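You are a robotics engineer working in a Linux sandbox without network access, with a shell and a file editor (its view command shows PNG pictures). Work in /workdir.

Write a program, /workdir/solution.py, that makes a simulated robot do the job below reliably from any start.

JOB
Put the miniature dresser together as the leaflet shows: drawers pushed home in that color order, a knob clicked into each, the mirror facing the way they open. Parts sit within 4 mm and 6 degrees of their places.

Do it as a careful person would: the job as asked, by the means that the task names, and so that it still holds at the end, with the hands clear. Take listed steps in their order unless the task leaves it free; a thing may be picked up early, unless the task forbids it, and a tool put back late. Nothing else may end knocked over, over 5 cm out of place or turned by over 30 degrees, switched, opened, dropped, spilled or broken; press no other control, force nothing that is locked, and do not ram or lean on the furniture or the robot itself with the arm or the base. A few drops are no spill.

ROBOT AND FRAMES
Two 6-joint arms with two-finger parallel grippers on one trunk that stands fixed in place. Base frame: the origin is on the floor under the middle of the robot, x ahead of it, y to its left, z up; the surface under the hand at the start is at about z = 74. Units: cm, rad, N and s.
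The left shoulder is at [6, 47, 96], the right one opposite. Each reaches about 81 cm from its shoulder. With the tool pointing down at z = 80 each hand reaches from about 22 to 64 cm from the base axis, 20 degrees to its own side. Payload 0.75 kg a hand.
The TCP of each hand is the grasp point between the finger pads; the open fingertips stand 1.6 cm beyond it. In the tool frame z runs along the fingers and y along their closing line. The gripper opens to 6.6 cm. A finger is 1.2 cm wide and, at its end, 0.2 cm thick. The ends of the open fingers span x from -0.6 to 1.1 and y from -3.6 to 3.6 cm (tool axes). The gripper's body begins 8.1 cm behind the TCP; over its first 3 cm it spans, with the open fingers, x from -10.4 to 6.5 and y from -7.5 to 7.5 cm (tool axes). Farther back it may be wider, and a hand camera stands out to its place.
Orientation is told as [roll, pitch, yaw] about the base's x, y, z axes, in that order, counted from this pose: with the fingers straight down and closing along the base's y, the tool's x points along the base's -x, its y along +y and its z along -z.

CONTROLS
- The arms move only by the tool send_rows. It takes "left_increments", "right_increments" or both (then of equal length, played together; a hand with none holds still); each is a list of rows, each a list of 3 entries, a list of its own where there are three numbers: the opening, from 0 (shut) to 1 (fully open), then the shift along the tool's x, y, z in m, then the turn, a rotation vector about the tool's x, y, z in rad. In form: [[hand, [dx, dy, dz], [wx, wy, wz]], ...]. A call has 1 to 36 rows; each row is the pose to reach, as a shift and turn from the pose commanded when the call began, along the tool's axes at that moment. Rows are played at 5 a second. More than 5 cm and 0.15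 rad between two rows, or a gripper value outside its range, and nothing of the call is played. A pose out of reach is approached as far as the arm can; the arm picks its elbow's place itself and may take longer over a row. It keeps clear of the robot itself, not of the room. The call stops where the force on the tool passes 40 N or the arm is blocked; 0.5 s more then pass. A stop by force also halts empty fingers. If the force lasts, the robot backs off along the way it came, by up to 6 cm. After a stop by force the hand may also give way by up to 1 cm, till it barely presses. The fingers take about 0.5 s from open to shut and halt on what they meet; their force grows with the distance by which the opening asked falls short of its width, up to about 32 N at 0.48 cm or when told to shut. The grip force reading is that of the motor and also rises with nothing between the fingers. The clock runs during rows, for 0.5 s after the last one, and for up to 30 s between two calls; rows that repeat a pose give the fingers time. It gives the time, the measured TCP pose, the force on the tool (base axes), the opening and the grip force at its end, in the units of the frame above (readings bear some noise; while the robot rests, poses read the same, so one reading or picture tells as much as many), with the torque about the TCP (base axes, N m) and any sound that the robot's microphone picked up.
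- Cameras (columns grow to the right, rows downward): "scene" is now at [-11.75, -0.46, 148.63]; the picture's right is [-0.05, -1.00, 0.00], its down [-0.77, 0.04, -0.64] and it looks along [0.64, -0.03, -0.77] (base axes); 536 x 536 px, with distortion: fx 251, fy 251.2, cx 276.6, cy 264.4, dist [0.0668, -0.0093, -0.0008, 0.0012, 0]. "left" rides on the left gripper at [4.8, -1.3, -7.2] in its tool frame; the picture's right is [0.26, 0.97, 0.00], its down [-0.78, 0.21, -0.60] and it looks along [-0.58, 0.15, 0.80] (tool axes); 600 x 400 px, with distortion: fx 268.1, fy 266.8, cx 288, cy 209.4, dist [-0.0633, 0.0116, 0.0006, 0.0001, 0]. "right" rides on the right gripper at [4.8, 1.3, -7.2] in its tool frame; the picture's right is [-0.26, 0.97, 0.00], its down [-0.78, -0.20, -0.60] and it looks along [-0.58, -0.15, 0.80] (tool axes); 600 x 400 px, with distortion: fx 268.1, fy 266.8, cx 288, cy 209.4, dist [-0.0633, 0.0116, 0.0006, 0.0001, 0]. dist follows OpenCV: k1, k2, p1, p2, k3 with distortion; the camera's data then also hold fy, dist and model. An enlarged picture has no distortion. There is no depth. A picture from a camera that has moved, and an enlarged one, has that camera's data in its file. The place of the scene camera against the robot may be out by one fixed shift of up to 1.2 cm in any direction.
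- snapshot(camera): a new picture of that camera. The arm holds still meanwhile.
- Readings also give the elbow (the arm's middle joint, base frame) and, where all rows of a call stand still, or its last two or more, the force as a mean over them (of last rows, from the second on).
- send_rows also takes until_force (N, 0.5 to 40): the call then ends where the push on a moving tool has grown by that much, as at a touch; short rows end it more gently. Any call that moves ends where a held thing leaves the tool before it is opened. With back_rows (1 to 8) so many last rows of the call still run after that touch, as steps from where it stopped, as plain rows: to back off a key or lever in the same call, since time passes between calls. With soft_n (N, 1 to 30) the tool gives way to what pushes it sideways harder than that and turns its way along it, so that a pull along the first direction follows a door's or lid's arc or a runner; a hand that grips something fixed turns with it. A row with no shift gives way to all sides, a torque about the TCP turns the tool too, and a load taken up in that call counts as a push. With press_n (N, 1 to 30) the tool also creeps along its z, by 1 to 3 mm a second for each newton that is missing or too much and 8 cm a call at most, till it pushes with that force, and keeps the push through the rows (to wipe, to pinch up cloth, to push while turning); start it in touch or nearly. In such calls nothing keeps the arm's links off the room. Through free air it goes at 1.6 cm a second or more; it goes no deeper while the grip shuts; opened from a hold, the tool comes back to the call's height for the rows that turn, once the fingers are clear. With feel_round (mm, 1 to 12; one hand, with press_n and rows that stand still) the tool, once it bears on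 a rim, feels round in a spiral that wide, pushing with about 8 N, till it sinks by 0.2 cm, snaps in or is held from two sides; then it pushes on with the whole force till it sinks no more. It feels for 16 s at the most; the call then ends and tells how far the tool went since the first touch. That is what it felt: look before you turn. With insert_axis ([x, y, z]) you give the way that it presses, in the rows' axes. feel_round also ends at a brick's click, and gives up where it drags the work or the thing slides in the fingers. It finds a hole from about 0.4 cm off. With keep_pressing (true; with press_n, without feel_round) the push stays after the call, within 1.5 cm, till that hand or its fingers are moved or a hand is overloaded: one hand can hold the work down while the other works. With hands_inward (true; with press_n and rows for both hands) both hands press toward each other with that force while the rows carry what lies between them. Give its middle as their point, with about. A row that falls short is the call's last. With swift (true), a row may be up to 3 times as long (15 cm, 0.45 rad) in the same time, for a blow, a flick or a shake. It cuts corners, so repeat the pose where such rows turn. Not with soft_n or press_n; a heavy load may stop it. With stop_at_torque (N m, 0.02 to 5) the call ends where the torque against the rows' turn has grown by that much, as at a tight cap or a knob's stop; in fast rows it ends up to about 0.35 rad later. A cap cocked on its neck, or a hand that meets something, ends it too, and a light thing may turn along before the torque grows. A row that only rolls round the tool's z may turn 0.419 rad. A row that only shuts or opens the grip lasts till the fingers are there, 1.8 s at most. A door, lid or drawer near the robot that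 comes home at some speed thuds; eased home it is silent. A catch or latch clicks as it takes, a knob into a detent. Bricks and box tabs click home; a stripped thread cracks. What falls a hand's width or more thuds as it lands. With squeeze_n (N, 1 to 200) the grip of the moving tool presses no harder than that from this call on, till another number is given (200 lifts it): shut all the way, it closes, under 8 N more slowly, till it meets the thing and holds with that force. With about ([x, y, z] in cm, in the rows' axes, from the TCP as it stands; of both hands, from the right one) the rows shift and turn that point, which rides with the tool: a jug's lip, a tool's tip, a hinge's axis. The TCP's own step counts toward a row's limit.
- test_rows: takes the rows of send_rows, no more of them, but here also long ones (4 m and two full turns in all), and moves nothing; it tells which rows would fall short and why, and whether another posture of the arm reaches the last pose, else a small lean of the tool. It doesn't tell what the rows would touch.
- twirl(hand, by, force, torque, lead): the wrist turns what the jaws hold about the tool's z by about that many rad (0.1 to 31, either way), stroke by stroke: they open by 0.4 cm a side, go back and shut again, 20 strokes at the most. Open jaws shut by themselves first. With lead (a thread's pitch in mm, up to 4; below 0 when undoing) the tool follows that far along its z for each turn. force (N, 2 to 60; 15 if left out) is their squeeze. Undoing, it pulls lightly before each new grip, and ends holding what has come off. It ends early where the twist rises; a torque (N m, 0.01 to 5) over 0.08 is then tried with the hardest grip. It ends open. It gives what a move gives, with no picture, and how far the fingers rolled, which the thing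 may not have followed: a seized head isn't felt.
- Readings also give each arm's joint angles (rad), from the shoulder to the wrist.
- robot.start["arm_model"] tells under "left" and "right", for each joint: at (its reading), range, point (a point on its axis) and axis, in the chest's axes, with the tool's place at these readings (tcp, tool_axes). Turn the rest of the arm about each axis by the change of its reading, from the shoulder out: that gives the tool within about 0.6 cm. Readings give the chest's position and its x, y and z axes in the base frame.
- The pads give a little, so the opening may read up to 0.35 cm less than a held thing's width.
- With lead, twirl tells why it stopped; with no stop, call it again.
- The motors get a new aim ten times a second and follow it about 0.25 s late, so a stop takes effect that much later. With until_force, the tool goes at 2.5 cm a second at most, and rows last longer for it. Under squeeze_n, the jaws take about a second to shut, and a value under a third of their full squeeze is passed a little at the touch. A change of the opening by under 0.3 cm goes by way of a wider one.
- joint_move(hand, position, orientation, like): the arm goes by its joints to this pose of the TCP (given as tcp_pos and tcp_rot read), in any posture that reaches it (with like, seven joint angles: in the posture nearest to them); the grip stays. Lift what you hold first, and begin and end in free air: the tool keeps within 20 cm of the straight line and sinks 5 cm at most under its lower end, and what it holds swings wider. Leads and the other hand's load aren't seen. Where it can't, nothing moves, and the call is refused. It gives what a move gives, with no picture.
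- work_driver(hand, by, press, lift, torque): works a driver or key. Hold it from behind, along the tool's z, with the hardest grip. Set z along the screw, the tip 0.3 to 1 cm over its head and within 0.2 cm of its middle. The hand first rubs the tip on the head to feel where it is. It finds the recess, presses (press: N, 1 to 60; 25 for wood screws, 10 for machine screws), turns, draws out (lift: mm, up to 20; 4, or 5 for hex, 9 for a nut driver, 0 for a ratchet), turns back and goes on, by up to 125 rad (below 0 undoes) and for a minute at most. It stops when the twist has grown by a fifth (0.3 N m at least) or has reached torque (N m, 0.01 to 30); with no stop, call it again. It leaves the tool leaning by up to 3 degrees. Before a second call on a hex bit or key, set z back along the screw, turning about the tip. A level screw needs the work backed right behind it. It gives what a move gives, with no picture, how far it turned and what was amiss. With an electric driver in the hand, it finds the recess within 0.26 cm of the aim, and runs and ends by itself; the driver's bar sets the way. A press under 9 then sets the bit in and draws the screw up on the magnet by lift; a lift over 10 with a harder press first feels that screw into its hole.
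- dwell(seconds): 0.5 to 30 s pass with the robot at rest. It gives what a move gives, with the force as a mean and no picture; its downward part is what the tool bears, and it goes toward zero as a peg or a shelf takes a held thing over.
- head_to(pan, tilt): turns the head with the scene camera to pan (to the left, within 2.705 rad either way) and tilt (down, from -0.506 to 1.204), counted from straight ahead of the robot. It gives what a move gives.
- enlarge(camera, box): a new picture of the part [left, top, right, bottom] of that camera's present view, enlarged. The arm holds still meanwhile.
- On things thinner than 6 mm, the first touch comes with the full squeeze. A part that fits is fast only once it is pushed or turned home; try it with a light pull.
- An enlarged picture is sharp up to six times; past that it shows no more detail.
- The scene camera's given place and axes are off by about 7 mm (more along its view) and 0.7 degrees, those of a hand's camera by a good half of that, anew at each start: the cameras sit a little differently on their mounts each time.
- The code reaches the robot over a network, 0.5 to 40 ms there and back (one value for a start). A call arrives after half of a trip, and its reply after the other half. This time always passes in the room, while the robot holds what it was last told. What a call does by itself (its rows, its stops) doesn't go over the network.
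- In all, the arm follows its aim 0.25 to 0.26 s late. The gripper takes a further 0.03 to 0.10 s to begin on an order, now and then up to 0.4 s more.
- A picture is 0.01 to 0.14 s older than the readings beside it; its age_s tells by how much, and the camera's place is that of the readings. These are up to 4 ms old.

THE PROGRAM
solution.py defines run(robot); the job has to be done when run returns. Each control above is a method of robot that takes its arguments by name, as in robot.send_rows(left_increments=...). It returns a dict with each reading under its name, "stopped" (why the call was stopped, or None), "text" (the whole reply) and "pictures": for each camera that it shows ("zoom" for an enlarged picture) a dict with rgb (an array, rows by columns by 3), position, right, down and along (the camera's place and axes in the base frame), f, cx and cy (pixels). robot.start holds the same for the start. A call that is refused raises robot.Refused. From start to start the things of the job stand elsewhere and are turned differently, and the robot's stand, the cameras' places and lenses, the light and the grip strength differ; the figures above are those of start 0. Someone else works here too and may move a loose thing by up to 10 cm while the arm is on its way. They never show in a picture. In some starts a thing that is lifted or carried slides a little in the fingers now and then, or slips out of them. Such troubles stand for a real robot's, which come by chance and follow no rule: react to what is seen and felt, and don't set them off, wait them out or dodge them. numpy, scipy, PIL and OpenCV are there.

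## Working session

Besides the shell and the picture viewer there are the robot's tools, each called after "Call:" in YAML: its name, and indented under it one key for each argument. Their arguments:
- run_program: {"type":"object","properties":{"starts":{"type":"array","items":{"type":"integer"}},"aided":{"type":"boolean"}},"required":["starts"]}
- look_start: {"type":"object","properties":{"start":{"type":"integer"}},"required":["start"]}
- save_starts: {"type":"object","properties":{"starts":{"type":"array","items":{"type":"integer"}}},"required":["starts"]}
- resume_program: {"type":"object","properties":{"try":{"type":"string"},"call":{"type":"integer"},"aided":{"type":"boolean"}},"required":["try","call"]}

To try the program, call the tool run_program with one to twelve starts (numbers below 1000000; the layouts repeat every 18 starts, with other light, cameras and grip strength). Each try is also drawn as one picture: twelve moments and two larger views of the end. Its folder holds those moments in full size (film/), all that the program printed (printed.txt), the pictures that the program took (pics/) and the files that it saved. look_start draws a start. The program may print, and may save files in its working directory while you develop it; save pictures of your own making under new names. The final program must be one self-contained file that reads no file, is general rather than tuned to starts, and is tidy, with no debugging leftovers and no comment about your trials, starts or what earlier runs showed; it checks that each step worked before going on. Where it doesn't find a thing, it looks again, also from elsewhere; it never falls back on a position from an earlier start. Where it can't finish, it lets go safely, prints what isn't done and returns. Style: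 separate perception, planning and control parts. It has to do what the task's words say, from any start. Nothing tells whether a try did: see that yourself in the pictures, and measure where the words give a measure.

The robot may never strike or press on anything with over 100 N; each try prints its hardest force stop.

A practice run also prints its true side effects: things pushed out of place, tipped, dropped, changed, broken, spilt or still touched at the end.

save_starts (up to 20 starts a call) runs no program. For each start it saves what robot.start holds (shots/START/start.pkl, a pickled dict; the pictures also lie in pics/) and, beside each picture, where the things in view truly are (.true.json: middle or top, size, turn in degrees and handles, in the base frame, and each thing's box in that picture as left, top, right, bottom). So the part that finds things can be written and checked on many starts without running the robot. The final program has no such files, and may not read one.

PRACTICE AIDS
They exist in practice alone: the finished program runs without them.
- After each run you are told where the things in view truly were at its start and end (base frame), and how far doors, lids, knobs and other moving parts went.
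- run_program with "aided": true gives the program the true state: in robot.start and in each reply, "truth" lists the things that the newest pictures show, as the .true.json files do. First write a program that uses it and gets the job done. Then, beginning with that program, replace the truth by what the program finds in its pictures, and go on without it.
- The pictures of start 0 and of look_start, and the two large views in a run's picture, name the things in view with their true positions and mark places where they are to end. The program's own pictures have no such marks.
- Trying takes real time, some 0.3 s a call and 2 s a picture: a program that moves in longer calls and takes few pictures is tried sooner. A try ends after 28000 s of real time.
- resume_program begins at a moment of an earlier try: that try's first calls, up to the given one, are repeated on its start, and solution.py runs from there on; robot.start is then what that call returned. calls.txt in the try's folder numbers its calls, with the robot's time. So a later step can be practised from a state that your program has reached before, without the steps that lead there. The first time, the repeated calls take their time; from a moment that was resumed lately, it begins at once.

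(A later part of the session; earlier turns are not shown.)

```bash
cd /workdir && cat src/b_shapes.py && cat src/d_finding.py | head -300
```

```text
# ======================================================================================
# Shapes of the parts
# ======================================================================================

UNKNOWN, BENCH, MAHOGANY, OAK, COPPER, CREAM, GREEN, TEAL, BLUE, ROBOT, HOLE, GLASS, STEEL = range(13)


class Piece:
    """A convex solid swept between two outlines, with its face planes and its edges."""

    def __init__(self, lower, upper, material, round_sides=False, rims=(True, True)):
        lower, upper = np.asarray(lower, float), np.asarray(upper, float)
        self.material, self.points = material, np.vstack([lower, upper])
        self.centre = self.points.mean(0)
        self.radius = np.linalg.norm(self.points - self.centre, axis=1).max()
        after, above = np.roll(lower, -1, 0), np.roll(upper, -1, 0)
        cap = np.cross(lower - lower.mean(0), after - lower.mean(0)).sum(0)
        normals = unit(np.vstack([np.cross(above - lower, upper - after), cap, cap]))
        anchors = np.vstack([(lower + after + upper + above) / 4, lower.mean(0), upper.mean(0)])
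        normals *= np.sign(((anchors - self.centre) * normals).sum(1))[:, None]
        self.normals, self.offsets = normals, (normals * anchors).sum(1)
        sides, count = normals[:-2], len(lower)
        before = np.roll(sides, 1, 0)
        smooth = (sides * before).sum(1) > (0.0 if round_sides else 0.85)
        edges = [(lower, upper, sides, before, smooth)]
        for ring, following, normal, sharp in ((lower, after, normals[-2], rims[0]), (upper, above, normals[-1], rims[1])):
            if sharp:
                edges.append((ring, following, sides, np.tile(normal, (count, 1)), np.zeros(count, bool)))
        self.edges = [np.concatenate(column) for column in zip(*edges)]


def prism(outline, axis, low, high, material, **options):
    """An outline in the two other axes (in rising order), drawn out along an axis."""
    outline = np.asarray(outline, float)
    return Piece(np.insert(outline, axis, low, 1), np.insert(outline, axis, high, 1), material, **options)


def block(xs, ys, zs, material):
    return prism([(xs[0], ys[0]), (xs[1], ys[0]), (xs[1], ys[1]), (xs[0], ys[1])], 2, zs[0], zs[1], material)


def ellipse(a, b, centre=(0, 0), count=16):
    angles = (np.arange(count) + 0.5) * 2 * np.pi / count
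    return np.c_[np.cos(angles) * a, np.sin(angles) * b] + centre


def rounded(half_x, half_y, radius, centre=(0, 0), steps=3):
    corners = [(1, 1), (-1, 1), (-1, -1), (1, -1)]
    return np.array([(sx * (half_x - radius) + radius * math.cos(a), sy * (half_y - radius) + radius * math.sin(a))
                     for k, (sx, sy) in enumerate(corners)
                     for a in (k + np.arange(steps + 1) / steps) * np.pi / 2]) + centre


def lathe(profile, material, centre=(0, 0), count=16):
    """A turned solid about a vertical axis; the profile lists (height, radius)."""
    rings = [np.insert(ellipse(r, r, centre, count), 2, z, 1) for z, r in profile]
    return [Piece(rings[k], rings[k + 1], material, round_sides=True)
            for k in range(len(rings) - 1) if profile[k + 1][0] > profile[k][0]]


def mark(outline, axis, level, outward, material=HOLE):
    """A hole or an inlay, drawn as a film on a face."""
    return prism(outline, axis, level - 0.01 * outward, level + 0.004 * outward, material, round_sides=True, rims=(False, True))


def balance(points, centre, up):
    """The direction, near the given one, that points up when points with their weight at this centre have come to rest."""
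    planes = ConvexHull(points).equations
    for _ in range(2):
        up = -planes[(planes[:, :3] @ up / (planes[:, :3] @ centre + planes[:, 3])).argmax(), :3]
    return up


class Shape:
    """The pieces that a camera sees, and the boxes (low corner, high corner) that a hand must keep off.

    A stance is a way of resting on the bench: the shape's own direction that then points up, and the
    angle after which it looks the same again when it is turned on the spot. The usual stances come first.
    """

    def __init__(self, name, pieces, boxes=None, stances=(), usual=1, paints=None, weight=None):
        self.name, self.pieces, self.usual = name, pieces, usual
        self.paints = paints or (pieces[0].material,)
        self.points = np.vstack([piece.points for piece in pieces])
        self.low, self.high = self.points.min(0), self.points.max(0)
        self.centre, self.radius = (self.low + self.high) / 2, norm(self.high - self.low) / 2
        self.hull = self.points[ConvexHull(self.points).vertices]
        self.stances = [(balance(self.hull, self.centre if weight is None else weight, np.asarray(up, float)), period) for up, period in stances]
        self.boxes = np.array([(self.low, self.high)] if boxes is None else boxes, float)
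        self.edges = [np.concatenate(column) for column in zip(*(piece.edges for piece in pieces))]


# The carcass stands on its origin; x runs across it, y toward its back.
WALL_IN, WALL_OUT, FRONT, BACK, FLOOR, CROWN = 5.42, 6.3, -4.75, 4.27, 4.28, 22.58
GROOVES, GROOVE_WIDTH = (8.8, 13.5, 18.2), 0.62
BAYS = (6.27, 10.98, 15.68, 20.38)
DOWELS = [(x, y) for x in (-5.86, 5.86) for y in (-2.85, 2.85)]
DEPTH, DRAWER_PLAY, LEG_Y, OVERHANG = 8.9, 0.5, 4.16, 0.7
BOSS_Y, BOSS_TOP, PLATE = 1.15, 2.4, 0.79
PEG, TAB = 0.79, 1.2
CARCASS_WEIGHT = (0, 0.6, 11.7)
COLOUR_ORDER = (("cream", CREAM), ("green", GREEN), ("teal", TEAL), ("blue", BLUE))


def carcass_shape():
    pieces = [prism(rounded(6.68, 5.08, 0.3, steps=1), 2, 3.56, FLOOR, MAHOGANY),
              block((-WALL_OUT, WALL_OUT), (BACK, BACK + 0.5), (FLOOR, CROWN), OAK)]
    cuts = [FLOOR] + [z + way * GROOVE_WIDTH / 2 for z in GROOVES for way in (-1, 1)] + [CROWN]
    leg = [(0, 0.6), (0.37, 0.75), (0.79, 0.5), (2.16, 0.91), (2.88, 0.63), (3.56, 0.89)]
    for side in (-1, 1):
        pieces.append(block((side * 5.83, side * WALL_OUT), (FRONT, BACK), (FLOOR, CROWN), MAHOGANY))
        pieces += [block((side * WALL_IN, side * 5.83), (FRONT, BACK), cuts[k:k + 2], MAHOGANY) for k in (0, 2, 4, 6)]
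        for y in (-LEG_Y, LEG_Y):
            pieces += lathe(leg, MAHOGANY, (side * 5.6, y), 10)
    for spot in DOWELS:
        pieces += lathe([(CROWN, 0.31), (CROWN + 0.4, 0.31), (CROWN + 0.77, 0.14)], OAK, spot, 10)
    return Shape("carcass", pieces, [((-6.7, -5.1, 0), (6.7, 5.1, FLOOR)), ((-WALL_OUT, BACK, FLOOR), (WALL_OUT, BACK + 0.5, CROWN)),
                                     ((-WALL_OUT, FRONT, FLOOR), (-WALL_IN, BACK, CROWN + 0.5)),
                                     ((WALL_IN, FRONT, FLOOR), (WALL_OUT, BACK, CROWN + 0.5))],
                 stances=[(up, 360) for up in (Z, -Y, X, -X, Y)], paints=(MAHOGANY, OAK))


def drawer_shape(name, paint):
    """The origin is the middle of the front; the axes are those of the carcass."""
    pieces = [block((-5.3, 5.3), (0, 0.9), (-2, 2), paint), mark(ellipse(0.33, 0.33, count=12), 1, 0, -1),
              block((-5.2, 5.2), (0.9, 8.6), (-1.99, -1.59), OAK), block((-5, 5), (8.48, DEPTH), (-1.8, 1.69), paint)]
    pieces += [block((side * 5.2, side * 4.8), (0.9, 8.6), (-1.59, 1.7), paint) for side in (-1, 1)]
    boxes = [((-5.3, 0, -2), (5.3, 0.9, 2)), ((-5.2, 0, -2), (5.2, DEPTH, -1.6)), ((-5.2, 8.5, -2), (5.2, DEPTH, 1.7)),
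             ((-5.2, 0, -2), (-4.8, DEPTH, 1.7)), ((4.8, 0, -2), (5.2, DEPTH, 1.7))]
    return Shape(name, pieces, boxes, stances=[(up, 360) for up in (-Y, Z, -Z, X, -X, Y)])


def top_shape():
    pieces = [prism(rounded(7, 5.45, 0.5), 2, 0, PLATE, MAHOGANY),
              prism(rounded(3.48, 1.15, 0.45, (0, BOSS_Y)), 2, PLATE, BOSS_TOP, MAHOGANY),
              mark(rounded(1.67, 0.32, 0.3, (0, BOSS_Y)), 2, BOSS_TOP, 1)]
    pieces += [mark(ellipse(0.34, 0.34, spot, 12), 2, level, way) for spot in DOWELS for level, way in ((PLATE, 1), (0, -1))]
    return Shape("top", pieces, [((-7, -5.45, 0), (7, 5.45, PLATE)), ((-3.5, BOSS_Y - 1.15, PLATE), (3.5, BOSS_Y + 1.15, BOSS_TOP))],
                 stances=[(Z, 360), ((0, -0.3, -1), 360), (-Z, 360)])


def mirror_shape():
    """The origin is the end of the tab; the glass faces -y."""
    centre = (0, 4.63)
    return Shape("mirror", [prism(ellipse(2.9, 3.47, centre, 32), 1, -0.355, 0.355, COPPER),
                            mark(ellipse(2.29, 2.83, centre, 32), 1, -0.355, -1, GLASS),
                            block((-2, 2), (-0.355, 0.355), (TAB, 2.0), COPPER), block((-1.5, 1.5), (-0.2, 0.2), (0, TAB), COPPER)],
                 stances=[(-Y, 360), (Y, 360)], usual=2)


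def knob_shape():
    """The origin is where the peg meets the flange."""
    return Shape("knob", lathe([(-PEG, 0.195), (0.1 - PEG, 0.297), (0, 0.297)], STEEL, count=12)
                 + lathe([(0, 0.65), (0.2, 0.65), (0.41, 0.4), (0.71, 0.4), (0.91, 0.856), (1.72, 0.856), (1.97, 0.61)], COPPER, count=20),
                 stances=[(Z, 0), (-Z, 0), (X, 360)], usual=3, paints=(COPPER,), weight=1.1 * Z)


# Where the parts belong: in the carcass's frame, and for a knob in its drawer's.
SHELF_SEATS = [shift(0, BACK - DEPTH / 2, z) for z in GROOVES]
DRAWER_SEATS = [shift(0, BACK - DEPTH, z) for z in reversed(BAYS)]
TOP_SEAT, MIRROR_SEAT, KNOB_SEAT = shift(z=CROWN), shift(0, BOSS_Y + 0.1, CROWN + BOSS_TOP - TAB), spin(X, np.pi / 2)

HOLDER_HOLES, HOLDER_HEIGHT = [(x, y) for x in (-2.5, 2.5) for y in (-2.5, 2.5)], 1.2
RACK_SLOTS, RACK_HEIGHT, SLOT_DEPTH = (-8.88, -2.88, 3.12, 9.12), 1.6, 1.4
EDGE_BEFORE_RACK, SILL_BEHIND_RACK, SILL_HEIGHT = 20.5, 14.6, 11.0

CARCASS, TOP, MIRROR, KNOB = carcass_shape(), top_shape(), mirror_shape(), knob_shape()
DRAWERS = [drawer_shape(name, paint) for name, paint in COLOUR_ORDER]
SHELF = Shape("shelf", [prism(rounded(5.75, DEPTH / 2, 0.23, steps=1), 2, -0.25, 0.25, OAK)], stances=[(Z, 180)])
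RACK = Shape("rack", [block((-10.47, 10.47), (-6.6, 6.6), (0, RACK_HEIGHT), OAK)], stances=[(Z, 360)])
HOLDER = Shape("holder", [block((-4.19, 4.19), (-4.19, 4.19), (0, HOLDER_HEIGHT), OAK)]
               + [mark(ellipse(0.34, 0.34, spot, 12), 2, HOLDER_HEIGHT, 1) for spot in HOLDER_HOLES], stances=[(Z, 90)])
# The bench has its origin on its front edge, the window sill on the bench under its lip. Leaflets lean on it, left of the rack.
WORKTOP = Shape("bench", [block((0, 54), (-90, 90), (-3, 0), BENCH)], [((-3, -120, -10), (70, 120, 0))])
SILL = Shape("sill", [block((0, 16), (-100, 22), (SILL_HEIGHT - 1.2, SILL_HEIGHT), UNKNOWN)],
             [((0, -120, SILL_HEIGHT - 1.2), (30, 120, SILL_HEIGHT)), ((2, -120, 0), (30, 120, SILL_HEIGHT))])
LEAFLETS, LEAFLETS_ON_SILL = Shape("leaflets", [block((0, 15), (9.5, 120), (0, 30), UNKNOWN)]), shift(z=SILL_HEIGHT) @ spin(Y, 0.26)

# The hand, in the tool frame. A finger's sections are (z, lowest x, highest x, inner y, outer y).
FINGER_SECTIONS = np.array([(1.59, -0.18, 0.85, 0.0, 0.1), (-2.68, -1.65, 1.67, 0.4, 2.1), (-5.5, -2.65, 2.43, 0.68, 2.74), (-8.1, -2.2, 2.4, 0.7, 2.8)])
PINCH, FINGER_TAPER = np.array([0.33, 0.0, 1.6]), 0.094


def finger_shape(side):
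    rings = [[(a, side * i, z), (b, side * i, z), (b, side * o, z), (a, side * o, z)] for z, a, b, i, o in FINGER_SECTIONS]
    return Shape("finger", [Piece(rings[k], rings[k + 1], ROBOT) for k in range(len(rings) - 1)])


FINGERS = {side: finger_shape(side) for side in (-1, 1)}
PALM = Shape("palm", [prism([(-1.8, -7.7), (1.8, -7.7), (3.2, 0), (1.8, 7.7), (-1.8, 7.7), (-3.2, 0)], 2, -11.2, -8.1, ROBOT),
                      block((-3, 3), (-3, 3), (-21, -11.2), ROBOT), block((-10.6, -3), (-2.6, 2.6), (-16, -10), ROBOT)])
LENS = Shape("lens", [block((-1.3, 1.3), (-1.3, 3.0), (-2.4, -0.3), ROBOT)])
LIMB = Shape("limb", [block((-3.5, 3.5), (-3.5, 3.5), (-3, 33), ROBOT)])


# ======================================================================================
# Perception: colours, and finding the parts
# ======================================================================================

class Palette:
    """Tells how much a colour looks like a material, with the bench top as the white balance."""

    BENCH_RGB = np.array([170.0, 152.0, 105.0])
    # For each material: (log brightness, log red/green, log green/blue) from dark to bright, and the two spreads.
    TONES = {
        BENCH: ([(4.3, 0.14, 0.42), (4.9, 0.11, 0.35), (5.15, 0.10, 0.33)], (0.025, 0.04)),
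        MAHOGANY: ([(2.6, 0.7, 0.4), (3.4, 0.62, 0.59), (4.0, 0.48, 0.44), (4.55, 0.38, 0.3)], (0.06, 0.11)),
        OAK: ([(3.1, 0.4, 0.72), (4.0, 0.34, 0.79), (4.8, 0.22, 0.54), (5.1, 0.19, 0.5)], (0.035, 0.07)),
        COPPER: ([(2.4, 0.36, 0.1), (2.8, 0.72, 0.32), (3.2, 0.82, 0.64), (3.5, 0.71, 0.84), (3.9, 0.62, 0.77), (4.45, 0.47, 0.53),
                  (5.2, 0.39, 0.44)], (0.05, 0.11)),
        CREAM: ([(3.6, 0.05, 0.16), (4.2, 0.07, 0.26), (5.4, 0.03, 0.21), (5.7, 0.02, 0.16)], (0.025, 0.04)),
        GREEN: ([(3.3, -0.26, 0.46), (4.3, -0.22, 0.42), (5.4, -0.2, 0.27)], (0.035, 0.06)),
        TEAL: ([(2.7, -0.75, 0.1), (3.8, -1.0, 0.14), (5.0, -0.82, 0.05)], (0.14, 0.06)),
        BLUE: ([(2.5, -0.2, -0.3), (3.4, -0.44, -0.39), (4.8, -0.45, -0.36)], (0.06, 0.06)),
        ROBOT: ([(2.3, 0.0, 0.07), (4.3, 0.0, 0.07)], (0.07, 0.1)),
        HOLE: ([(2.2, 0.4, 0.15), (3.9, 0.2, 0.3)], (0.5, 0.5)),
        GLASS: ([(4.3, 0.08, 0.32), (5.2, 0.0, 0.18)], (0.06, 0.1)),
        STEEL: ([(2.7, 0.05, 0.4), (5.3, 0.15, 0.4)], (0.2, 0.3)),
        UNKNOWN: ([(2.0, 0.0, 0.0), (6.0, 0.0, 0.0)], (9.0, 9.0)),
    }
    LEVELS = np.arange(2.0, 6.0, 0.05)

    def __init__(self, bench_rgb):
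        self.gain = (self.BENCH_RGB / bench_rgb).astype(np.float32)
        self.table = np.zeros((len(self.TONES), len(self.LEVELS), 5), np.float32)
        for material, (knots, spreads) in self.TONES.items():
            levels, reds, greens = np.array(knots).T
            grain = 1.5 / np.exp(self.LEVELS)
            beyond = (self.LEVELS - np.clip(self.LEVELS, levels[0], levels[-1])) / 0.15
            self.table[material] = np.c_[np.interp(self.LEVELS, levels, reds), np.interp(self.LEVELS, levels, greens),
                                         np.hypot(spreads[0], grain), np.hypot(spreads[1], grain), beyond ** 2]

    def likeness(self, colours, material, tolerance=1.0):
        logs = np.log(colours * self.gain + 8)
        level = np.clip((logs.mean(-1) - self.LEVELS[0]) / 0.05, 0, len(self.LEVELS) - 1).astype(int)
        red, green, red_spread, green_spread, beyond = np.moveaxis(self.table[material, level], -1, 0)
        miss = ((logs[..., 0] - logs[..., 1] - red) / red_spread) ** 2 + ((logs[..., 1] - logs[..., 2] - green) / green_spread) ** 2
        clipped = colours.max(-1) > 246
        miss = np.where(clipped, miss / 6, miss) + np.where(clipped & (material == CREAM), 0, beyond)
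        return np.exp(-0.25 * np.maximum(miss / tolerance ** 2 - 2, 0))

    @classmethod
    def of_bench(cls, colours):
        """The palette for a set of colours of which the bench top makes up the largest part."""
        logs = np.log(colours + 8) @ np.array([[1, -1, 0], [0, 1, -1], [0.1, 0.1, 0.1]]).T
        logs, colours = (values[(logs[:, 0] > -0.05) & (logs[:, 1] > 0.1)] for values in (logs, colours))
        if len(logs) < 40:
            return None
        near = np.linalg.norm(logs[::len(logs) // 200 + 1, None] - logs, axis=2) < 0.06
        return cls(np.median(colours[near[near.sum(1).argmax()]], 0))


def pixel_grid(low, high, step):
    return np.stack(np.meshgrid(np.arange(low[0], high[0], step), np.arange(low[1], high[1], step)), -1).astype(float)


def stitch(pictures):
    """One wide picture from enlarged pictures of the same camera."""
    f = pictures[0]["f"]
    corners = np.array([(np.array([(0, 0), p["rgb"].shape[1::-1]]) - (p["cx"], p["cy"])) * f / p["f"] for p in pictures])
    low, high = np.ceil([corners[:, 0, 0].min(), corners[:, 0, 1].max()]), np.floor([corners[:, 1, 0].max(), corners[:, 1, 1].min()])
    width, height = (high - low).astype(int)
    nearest = np.abs(np.arange(width)[:, None] + low[0] - corners[:, :, 0].mean(1)).argmin(1)
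    rgb = np.zeros((height, width, 3), np.uint8)
    for k, p in enumerate(pictures):
        scale = p["f"] / f
        warp = np.c_[np.eye(2) * scale, (low + 0.5) * scale + (p["cx"] - 0.5, p["cy"] - 0.5)]
        tile = cv2.warpAffine(np.asarray(p["rgb"]), warp, (width, height), flags=cv2.INTER_CUBIC | cv2.WARP_INVERSE_MAP, borderMode=cv2.BORDER_REPLICATE)
        rgb[:, nearest == k] = tile[:, nearest == k]
    return {"rgb": rgb, "f": f, "cx": -low[0], "cy": -low[1]}


def resting(shape, up, yaw, spot, level=TABLE):
    """The pose of a shape that rests with its own direction `up` upward and its middle over the spot."""
    rotation = turn(Z * yaw) @ frame(up, X if abs(up[0]) < 0.5 else Y)[:3, :3].T
    middle = rotation @ shape.centre
    return pose(rotation, (spot[0] - middle[0], spot[1] - middle[1], level - (shape.hull @ rotation[2]).min()))


def settled(shape, world):
    """Where a part comes to rest that is let go at this pose: a knob tips onto its side."""
    if shape is not KNOB:
        return world
    return resting(KNOB, KNOB.stances[2][0], heading(world[:, 2]) - np.pi / 2, apply(world, KNOB.centre))


def holder_places(holder):
    return [holder.world @ shift(x, y, HOLDER_HEIGHT) for x, y in HOLDER_HOLES]


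def rack_slots(shape):
    """Where the mirror or the shelves stand in the rack, in its frame."""
    upright = shift(z=RACK_HEIGHT - SLOT_DEPTH) @ spin(Z, -np.pi / 2)
    if shape is MIRROR:
        return [shift(RACK_SLOTS[0], 0, 0.05) @ upright]
    return [shift(x, 0, DEPTH / 2) @ upright @ spin(X, -np.pi / 2) for x in RACK_SLOTS[1:]]


def sliding(node, shifts, yaw, slack=0.02, lean=0.0):
    """The freedom of a thing that rests on the bench. The standing carcass is set upright; if touched, it may lean."""
    world, jumps = node.world, [(0, 0, 0, 0, 0, way * 3.6 * yaw) for way in (-1, 1)]
    if node.shape is not CARCASS or world[2, 2] < 0.995:
        return Freedom(node, (shifts, shifts, slack), (5 * slack, 5 * slack, yaw), jumps=jumps)
    node.put(resting(CARCASS, Z, heading(world[:, 0]), world[:2, 3]))
    return Freedom(node, (shifts, shifts, slack), (5 * slack + lean, 5 * slack + lean / 2, yaw), node.world, apply(node.world, (0, LEG_Y, 0)), jumps=jumps)


def coverage(view, body, scenery, tolerance=1.4):
    """How well the colours suit a body's visible faces, and what share of the body is in sight."""
    pixels, depths = view.project(apply(body.world, body.shape.hull))
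    if depths.min() < 1:
        pixels = np.array([(0, 0), view.size])
    low, high = pixels.min(0), pixels.max(0)
    grid = pixel_grid(low, high, max(1.0, math.sqrt(np.prod(high - low) / 500))).reshape(-1, 2)
    eye, rays = view.camera.world[:3, 3], view.rays(grid)
    distance, owner, material, _ = cast(eye, rays, [body])
    whole = (owner == 0).sum()
    shown = np.flatnonzero((owner == 0) & view.inside(grid))
    shown = shown[cast(eye, rays[shown], [other for other in scenery if other is not body])[0] > distance[shown] - 0.05]
    if len(shown) < 8:
        return 0.0, 0.0
    colours = view.sample(grid[shown, None])[:, 0]
    return float(np.average(view.palette.likeness(colours, material[shown], tolerance), weights=lit(colours))), len(shown) / whole


def quality(fit, *bodies, tolerance=1.4):
    """From 0 to 1: how well edges and colours bear fitted bodies out, in the views that show enough of them."""
    scores, weights = [], []
    for view, body in itertools.product(fit.views, bodies):
        (edges, strokes), (colours, shown) = fit.match(body, view), coverage(view, body, fit.scenery, tolerance)
        if strokes > 2.5 and shown > 0.12:
            scores.append(edges * (0.45 + 0.55 * colours))
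            weights.append(strokes * shown)
    return float(np.average(scores, weights=weights)) if scores else None


class Search:
    """Looks in one view for parts whose place is not known, among the things that are.

    `closer` gives an enlarged view of some points. What looks like a small part is judged in that.
    """

    FAINT, FAIR, SURE = 0.45, 0.62, 0.7

    def __init__(self, view, scenery, closer=None):
        self.view, self.scenery, self.closer = view, scenery, closer

    def seeds(self, shape, count):
        """Pixels over the bench with much of a shape's colour that no known thing accounts for."""
        view, stride = self.view, 3
        grid = pixel_grid((0, 0), view.size // stride, 1) * stride + (stride - 1) / 2
        evidence = np.max([view.material_map(stride, paint) for paint in shape.paints], 0)
        evidence = evidence * (1 - view.material_map(stride, BENCH) * (view.small(stride).max(2) < 246))
        spots = view.on_level(grid.reshape(-1, 2), TABLE + min(shape.radius / 2, 7))
        ends = {body.shape: body.world[0, 3] for body in self.scenery}
        allowed = (view.on_level(grid.reshape(-1, 2), TABLE)[:, 0] > ends[WORKTOP]) & (spots[:, 0] < ends.get(SILL, 68) + 2) & (np.abs(spots[:, 1]) < 62)
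        evidence = evidence * (allowed.reshape(evidence.shape) & (evidence > 0.2))
        ids, eye = np.flatnonzero(evidence), view.camera.world[:3, 3]
        expected = cast(eye, view.rays(grid.reshape(-1, 2)[ids]), self.scenery)[2]
        suits = view.palette.likeness(view.small(stride).reshape(-1, 3)[ids], expected, 1.4)
        evidence.flat[ids] *= np.where(np.isin(expected, (UNKNOWN, BENCH)), 1, 1 - suits)
        if not evidence.any():
            return
        size = shape.radius * view.f / np.median(np.linalg.norm(spots[evidence.ravel() > 0] - eye, axis=1)) / stride
        density = cv2.GaussianBlur(evidence, (0, 0), 0.45 * size)
        if shape.radius < 3:
            density -= cv2.GaussianBlur(evidence, (0, 0), 1.6 * size)
        for _ in range(count):
            row, column = np.unravel_index(density.argmax(), density.shape)
            if density[row, column] < 0.04:
                return
            yield grid[row, column]
            cv2.circle(density, (int(column), int(row)), int(0.9 * size) + 1, 0, -1)

    def levels(self, shape, seed):
        """The heights that a shape seen at this pixel may rest on."""
        eye = self.view.camera.world[:3, 3]
        rays = self.view.rays(seed + pixel_grid((-1, -1), (2, 2), 1).reshape(-1, 2) * 0.4 * shape.radius * self.view.f / (eye[2] - TABLE))
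        distance, owner, material, normal = cast(eye, rays, self.scenery)
        heights = np.round(eye[2] + rays[:, 2] * distance, 1)[(normal[:, 2] > 0.95) & ~np.isin(material, (ROBOT, UNKNOWN, BENCH))]
        return sorted({TABLE, *(height for height in heights if (np.abs(heights - height) < 0.2).sum() > 4)})

    def poses(self, shape, seed, stances):
        """Every resting pose that puts the shape's middle on this pixel, and a knob's places in the holder."""
        for (up, period), level in itertools.product(stances, self.levels(shape, seed)):
            height = apply(resting(shape, up, 0, (0, 0), level), shape.centre)[2]
            spot = self.view.on_level(seed, height)[0]
            for yaw in range(0, max(period, 1), 15 if shape.radius > 3 else 30):
                yield resting(shape, up, math.radians(yaw), spot, level)
        for holder in (body for body in self.scenery if shape is KNOB and body.shape is HOLDER):
            for place in holder_places(holder):
                if norm(self.view.on_level(seed, place[2, 3] + 1)[0] - place[:3, 3]) < 2.5:
                    yield place

    def plausible(self, part):
        """A factor for a fitted pose: lower where it overlaps another thing, higher in a hole of the holder."""
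        others = [body for body in self.scenery if body.shape.pieces[0].material != ROBOT]
        for holder in (body for body in others if part.shape is KNOB and body.shape is HOLDER):
            if part.world[2, 2] > 0.9 and min(norm(place[:3, 3] - part.world[:3, 3]) for place in holder_places(holder)) < 0.3:
                return 1.1
        depth = Obstacles(others).distance(apply(part.world, np.vstack([part.shape.hull, part.shape.centre]))).min()
        return 1.0 if depth > -0.3 else 0.8

    def best(self, part, poses, riders=(), fits=6, extra=()):
        """Sweep the view from each pose, fit the likeliest ones, leave the part at the best and give its quality."""
        view, bodies, trials = self.view, [part, *riders], []
        scenery = self.scenery + bodies
        for candidate in poses:
            part.put(candidate)
            size = part.shape.radius * view.f / norm(part.middle - view.camera.world[:3, 3])
            outlines = [o for o in (Outline(view, body, scenery, 70) for body in bodies) if len(o.edge) > 3]
            for score, step in sweep(outlines, 0.6 * size + 4, int(np.clip(size / 20, 1, 4)), 2) if outlines else ():
                pixel = view.project(part.middle)[0] + step
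                trials.append((score, shift(*(view.on_level(pixel, part.middle[2])[0] - part.middle)) @ candidate, size))
        best = (0.0, part.world)
        for _, candidate, size in sorted(trials, key=lambda trial: -trial[0])[:fits]:
            part.put(candidate)
            reach = int(np.clip(size / 7, 4, 18))
            fit = Fit([view], bodies, [sliding(part, 0.12 * part.shape.radius, 9), *extra], scenery).run((reach, max(4, reach // 2)))
            scores = [score for body in bodies if (score := quality(fit, body)) is not None]
            score = np.mean(scores or 0.0) * self.plausible(part)
            best = max(best, (score, part.world), key=lambda entry: entry[0])
            fit.set(0 * fit.values)
        part.put(best[1])
        return best[0]

    def confirm(self, part):
        """The quality of the best pose, about where the part is now, in an enlarged view."""
        closer = Search(self.closer(part.middle + 4 * np.vstack([np.eye(3), -np.eye(3)])), self.scenery)
        return closer.best(part, [part.world, *closer.poses(part.shape, closer.view.project(part.middle)[0], part.shape.stances)])

    def find(self, part, riders=(), unusual=False):
        """Put the part where the view shows it best; the quality of that, or 0 if it is not to be seen."""
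        shape, best = part.shape, (0.0, part.world)
        stances = shape.stances if unusual else shape.stances[:shape.usual]
        for seed in self.seeds(shape, 4):
            score = self.best(part, self.poses(shape, seed, stances), riders, 5 + len(stances))
            if shape.radius < 3 and self.FAINT < score < self.SURE + 0.12:
                score = self.confirm(part)
            best = max(best, (score, part.world), key=lambda entry: entry[0])
            if score > self.SURE:
                break
        part.put(best[1])
        return best[0]


CLUTTER_HEIGHT = 7.5
HOME = 0.25  # a part that is nearer to its seat than this counts as seated


class Scene:
    """What is known of the things on the bench. Only the things listed in `known` have a place."""

    CELLS = np.stack(np.meshgrid(np.arange(12.5, 68), np.arange(-59.5, 60), indexing="ij"), -1)

    def __init__(self):
        self.bench, self.sill, self.rack, self.holder, self.carcass, self.top, self.mirror = (
            Frame(shift(16, 0, TABLE), None, shape) for shape in (WORKTOP, SILL, RACK, HOLDER, CARCASS, TOP, MIRROR))
        self.shelves = [Frame(np.eye(4), None, SHELF) for _ in GROOVES]
        self.drawers = [Frame(np.eye(4), None, shape) for shape in DRAWERS]
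        self.knobs = [Frame(np.eye(4), None, KNOB) for _ in DRAWERS]
        self.parts = [*self.drawers, self.carcass, self.top, self.holder, *self.shelves, self.mirror, *self.knobs]
        self.bays = dict(zip(self.shelves + self.drawers, SHELF_SEATS + DRAWER_SEATS))
        self.known = [self.bench]
        self.bare, self.cluttered = np.zeros((2, *self.CELLS.shape[:2]), bool)
        self.clutter = []

    def loose(self):
        """The known things that neither a hand nor the carcass holds."""
        return [part for part in self.parts if part in self.known and part.parent is None]

    def solids(self):
        """All that a hand has to keep off."""
        return self.known + self.clutter + [Frame(LEAFLETS_ON_SILL, self.sill, LEAFLETS)] * (self.sill in self.known)

    def family(self, part):
        return [body for body in self.known if body.under(part)]

    def anchors(self):
        return [body for body in self.known if body not in (self.bench, self.sill)]

    def forget(self, part):
        """The part is not where it was thought to be. What was fitted into it is kept with it."""
        part.attach(None)
        self.known = [body for body in self.known if not body.under(part)]

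    def remember(self, part):
        self.known += [body for body in self.parts if body.under(part) and body not in self.known]

    def find_rack(self, view, robot):
        """The rack with the shelves and the mirror in it; it also gives a first measure of the camera's place."""
        riders = [self.mirror, *self.shelves]
        for rider, slot in zip(riders, rack_slots(MIRROR) + rack_slots(SHELF)):
```

```bash
cd /workdir && cat src/d_finding.py | tail -n +301; cat src/h_job.py
```

```text
            rider.parent, rider.local = self.rack, slot
        search = Search(view, self.known + robot)
        for yaws, seed in itertools.product(((0,), range(0, 360, 15)), list(search.seeds(RACK, 5))):
            poses = [resting(RACK, Z, math.radians(yaw), view.on_level(seed, TABLE + 3)[0]) for yaw in yaws]
            if search.best(self.rack, poses, riders, 4, [Freedom(view.camera, 1, 0.7)]) > Search.FAIR:
                self.known += [self.rack, *riders, self.sill]
                self.adjust(view, robot, (14, 7))
                return True
        return False

    def adjust(self, view, robot, reaches=()):
        """Fit the scene camera's place and all resting things together."""
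        bodies = self.anchors()
        freedoms = [Freedom(view.camera, 1, 0.7)] + [sliding(body, 1, 2) for body in bodies if body.parent is None]
        Fit([view], bodies, freedoms, self.known + robot).run(reaches).polish()
        self.bench.put(shift(self.rack.middle[0] - EDGE_BEFORE_RACK, 0, TABLE))
        self.sill.put(shift(self.rack.middle[0] + SILL_BEHIND_RACK, self.rack.middle[1], TABLE))

    def check(self, view, robot):
        """Follow the loose parts that have shifted a little, and forget those that the view shows to be gone."""
        for part in self.loose():
            scenery, bodies = self.known + robot, self.family(part)
            if coverage(view, part, [body for body in scenery if not body.under(part)])[1] < 0.3:
                continue
            fit = Fit([view], bodies, [sliding(part, 0.3, 2, 0.03)], scenery).solve()
            score = quality(fit, *bodies)
            if score is None or score < Search.FAIR - 0.1:
                fit.set(0 * fit.values)
                if score is not None:
                    self.forget(part)

    def home(self, part):
        """Whether a shelf or a drawer is all the way in the carcass."""
        return part.under(self.carcass) and self.bays[part][1, 3] - part.local[1, 3] < HOME

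    def protrusion(self, part, view, scenery):
        """How far a shelf or a drawer stands out of the carcass, or 0 if the view hardly shows it."""
        bay, best = self.bays[part], (0.0, 0.0)
        for height in (0.1, 0.6, 1.2, 1.9, 2.6, 3.3):
            part.local = bay @ shift(y=-height)
            freedom = Freedom(part, (0.05, 0.25, 0.02), (0.1, 0.1, 0.7), self.carcass.world)
            edges, strokes = Fit([view], self.family(part), [freedom], scenery).solve().match()
            best = max(best, (edges - 0.06 * height, bay[1, 3] - part.local[1, 3]))
            if strokes < 6 or edges > 0.85:
                break
        return best[1] * (strokes >= 6)

    def check_front(self, view, robot):
        """Note the shelves and drawers that have slid out of the standing carcass, from the top down.

        Under a drawer, a shelf's upper edge is easily taken for its lower one. There a small slide is
        judged by the drawer, which rides along with its shelf.
        """
        carcass, scenery = self.carcass, self.known + robot
        Fit([view], [body for body in (carcass, self.top) if body.under(carcass)], [sliding(carcass, 0.2, 1)], scenery).solve()
        riders, heights = dict(zip(reversed(self.shelves), self.drawers)), {}
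        for part in sorted(filter(self.home, self.bays), key=lambda part: -part.local[2, 3]):
            height = heights[part] = self.protrusion(part, view, scenery)
            if height < 0.9 and part in riders and riders[part].under(carcass):
                height = min(0.9, heights.get(riders[part], 0.0))
            part.local = self.bays[part] @ shift(y=-height * (height > HOME))

    def missing(self):
        return [part for part in self.parts if part not in self.known and part.parent is None]

    def search(self, view, robot, closer, unusual=False):
        """Look for the missing parts; those in front first, as they hide the others."""
        for needed in (Search.SURE, Search.FAIR):
            hopeless = set()
            for part in self.missing():
                if part.shape not in hopeless and (needed == Search.SURE or part.shape.radius > 3):
                    before, riders = part.world, [body for body in self.parts if body is not part and body.under(part)]
                    if Search(view, self.known + robot, closer).find(part, riders, unusual) > needed:
                        self.remember(part)
                    else:
                        part.put(before)
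                        hopeless.add(part.shape)

    def open_spots(self):
        """Points just over the bench where a small part could lie."""
        spots = np.insert(self.CELLS[::2, ::2].reshape(-1, 2), 2, TABLE + 1.2, 1)
        across = self.CELLS[0, self.bare.mean(0) > 0.2, 1]
        spots = spots[(spots[:, 0] > self.bench.world[0, 3]) & (spots[:, 1] > across.min()) & (spots[:, 1] < across.max())]
        return spots[Obstacles([body for body in self.solids() if body is not self.bench]).distance(spots) > 0.9]

    def in_sight(self, eye, spots):
        return cast(eye, unit(spots - eye), self.known)[0] > np.linalg.norm(spots - eye, axis=1)

    def map_bench(self, view, robot):
        """Note where the bench is bare or bears a part that can be taken away, and where other things lie on it."""
        points, grid = np.insert(self.CELLS, 2, TABLE, -1), self.bare.shape
        pixels, eye = view.project(points)[0], view.camera.world[:3, 3]
        open_bench = (cast(eye, unit(points - eye).reshape(-1, 3), self.known + robot)[2] == BENCH).reshape(grid)
        shown = cv2.erode((open_bench & view.inside(pixels)).astype(np.uint8), np.ones((3, 3))).astype(bool)
        colours = view.sample(pixels)
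        wooden = view.palette.likeness(colours, BENCH, 2.5) > 0.4
        logs, bright = np.log(colours + 8), (colours * view.palette.gain / Palette.BENCH_RGB).mean(-1) > 0.55
        counted = (shown & wooden & bright).astype(np.float32)[..., None]
        miss = logs - cv2.blur(logs * counted, (15, 15)) / (cv2.blur(counted, (15, 15))[..., None] + 1e-6)
        plain = wooden & (np.abs(miss[..., 0] - miss[..., 2]) < 0.13) & (np.abs(miss.mean(-1)) < 0.2)
        covered = Obstacles([part for part in self.loose() if part is not self.holder]).distance(points + 0.5 * Z) < 2.5
        self.bare |= (shown & wooden) | covered
        front, right = ((self.bare.mean(axis) > 0.3).argmax() + 3 for axis in (1, 0))
        on_bench = (self.CELLS >= self.CELLS[front, right]).all(-1) & (points[..., 0] < self.sill.world[0, 3] - 2)
        self.cluttered = np.where(shown, ~plain & on_bench, self.cluttered) & ~covered
        self.clutter = []
        patches = cv2.morphologyEx(self.cluttered.astype(np.uint8), cv2.MORPH_CLOSE, np.ones((3, 3), np.uint8))
        for column, row, columns, rows, area in cv2.connectedComponentsWithStats(patches)[2][1:]:
            if area > max(5, rows * columns / 5) and min(rows, columns) > 2:
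                patch = block((0, rows), (0, columns), (0, min(CLUTTER_HEIGHT, max(rows, columns))), UNKNOWN)
                self.clutter.append(Frame(shift(*self.CELLS[row, column] - 0.5, TABLE), None, Shape("clutter", [patch])))

    def room_at(self, points):
        """How far these points are, in plan, from anything that is not known to be bare bench."""
        room = cv2.distanceTransform(np.pad(self.bare & (Obstacles(self.clutter).distance(np.insert(self.CELLS, 2, TABLE, -1)) > 0), 1).astype(np.uint8), cv2.DIST_L2, 5) - 0.5
        cells = np.clip(np.rint(points[..., :2] - self.CELLS[0, 0]).astype(int) + 1, 0, np.array(room.shape) - 1)
        return room[cells[..., 0], cells[..., 1]]


# ======================================================================================
# The job
# ======================================================================================

class Job:
    """The steps of the leaflet. The scene tells which of them are done, so each can be begun again after a setback."""

    MOST_SETBACKS, MOST_ROUNDS = 6, 4

    def __init__(self, robot):
        self.robot, self.worker = robot, Worker(robot)
        self.scene, self.site, self.rounds = self.worker.scene, None, []

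    def steps(self):
        """For each step: its name, whether it is done, and what does it."""
        scene, carcass = self.scene, self.scene.carcass
        shelved, topped = [shelf.under(carcass) for shelf in scene.shelves], scene.top.under(carcass)
        steps = [("get ready", self.site is not None, self.get_ready),
                 ("lay the carcass down", all(shelved) or self.carcass_at(Site.lying, 2.5), self.lay_down)]
        steps += [(f"fit shelf {k + 1}", done, partial(self.fit_shelf, k)) for k, done in enumerate(shelved)]
        steps.append(("stand the carcass up", topped or self.carcass_at(Site.standing, 3.0), self.stand_up))
        steps += [(f"push shelf {k + 1} home", scene.home(shelf), partial(self.push_shelf, shelf)) for k, shelf in enumerate(scene.shelves)]
        steps.append(("fit the top", topped, self.fit_top))
        steps += [(f"fit the {drawer.name} drawer", scene.home(drawer), partial(self.fit_drawer, drawer)) for drawer in scene.drawers]
        for k in (3, 2):
            name = f"make sure of shelf {k}"
            steps.append((name, name in self.rounds, partial(self.push_shelf, scene.shelves[k - 1])))
        for drawer in reversed(scene.drawers):
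            steps.append((f"fit the {drawer.name} drawer's knob", any(knob.under(drawer) for knob in scene.knobs), partial(self.fit_knob, drawer)))
        return steps + [("fit the mirror", scene.mirror.under(carcass), self.fit_mirror)]

    def carcass_at(self, place, reach):
        if self.site is None or self.scene.carcass not in self.scene.loose():
            return False
        distance, angle = gap(self.scene.carcass.world, place(self.site))
        return distance < reach and angle < 0.3

    def get_ready(self):
        worker = self.worker
        worker.get_ready()
        if self.scene.rack not in self.scene.known:
            raise Setback("the rack of parts is not to be found")
        for arm in worker.arms:
            worker.calibrate(arm)
        worker.look_behind(lambda: not self.scene.missing())
        worker.seek([self.scene.carcass])
        self.site = Site.choose(self.scene, worker.arms)
        if self.site is None:
            raise Setback("there is no room on the bench")

    def clear_site(self):
        """Move what is in the way and can be moved now."""
        worker, scene, stuck, moves = self.worker, self.scene, [], []
        while True:
            held = [arm.held for arm in worker.arms if arm.held in scene.drawers + scene.knobs]
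            blockers = held or [part for part in self.site.blockers(scene, worker.arms) if part not in stuck and moves.count(part) < 2]
            if not blockers:
                return
            try:
                worker.put_aside(blockers[0], self.site)
            except NoPlan:
                if held:
                    raise
                stuck.append(blockers[0])
            else:
                worker.survey()
                stuck, moves = [], moves + blockers[:1]

    def move_carcass(self, goals):
        self.clear_site()
        site = self.site
        stops = [Place(site.standing(site.x + along, yaw), 2.0) for along in (9, 14, 19) for yaw in np.radians(range(-150, 181, 30))]
        self.worker.put(self.worker.fetch(self.scene.carcass, goals, stops, 2.0))

    def lay_down(self):
        self.move_carcass([Place(self.site.lying(), 2.0)])

    def stand_up(self):
        site = self.site
        self.move_carcass([Place(site.standing(site.STAND_X + x, yaw), 2.0, abs(x) + 6 * abs(yaw)) for x in (0, -1, 1) for yaw in (0, -0.17, 0.17)])

    def fit_shelf(self, index):
        self.worker.fit(self.scene.shelves[index], self.scene.carcass, SHELF_SEATS[index])

    def push_shelf(self, shelf):
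        with suppress(NoPlan):
            self.worker.push_shelf(shelf)

    def fit_top(self):
        self.worker.fit(self.scene.top, self.scene.carcass, TOP_SEAT)

    def fit_drawer(self, drawer):
        if not drawer.under(self.scene.carcass):
            self.worker.start_drawer(drawer)
        self.worker.push_drawer(drawer)

    def fit_knob(self, drawer):
        worker, scene = self.worker, self.scene
        knobs = [arm.held for arm in worker.arms if arm.held] or worker.seek([knob for knob in scene.knobs if not knob.under(scene.carcass)])
        place = Seat(drawer, KNOB_SEAT, KNOB).place()
        planners = [MovePlanner(scene, worker.arms, knob) for knob in knobs]
        knob = min(planners, key=lambda planner: min(planner.effort(place), planner.effort() + 20)).part
        worker.click_in(knob, drawer)

    def fit_mirror(self):
        self.worker.fit(self.scene.mirror, self.scene.carcass, MIRROR_SEAT)

    def attempt(self, name, step):
        """Do one step, or else count a setback."""
        worker = self.worker
        try:
            if worker.setbacks and self.site is not None:
                worker.recover()
            if self.next_step()[0] == name:
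                step()
                self.rounds.append(name)
                worker.survey()
                worker.setbacks = 0
        except (Setback, self.robot.Refused) as setback:
            worker.setbacks += 1
            print(f"{name}: {setback}")

    def next_step(self):
        """The first step that is not done. One that has come undone again and again is passed over."""
        return next(((name, step) for name, done, step in self.steps() if not done and self.rounds.count(name) < self.MOST_ROUNDS), (None, None))

    def run(self):
        for _ in range(90):
            name, step = self.next_step()
            if name is None or self.worker.setbacks > self.MOST_SETBACKS:
                break
            self.attempt(name, step)
        left = [name for name, done, _ in self.steps() if not done]
        if left:
            with suppress(Setback, self.robot.Refused):
                self.worker.recover()
            with suppress(Setback, self.robot.Refused):
                self.worker.leave_off()
        print("Not done: " + "; ".join(left) if left else "The dresser is together.")


def run(robot):
    Job(robot).run()
```

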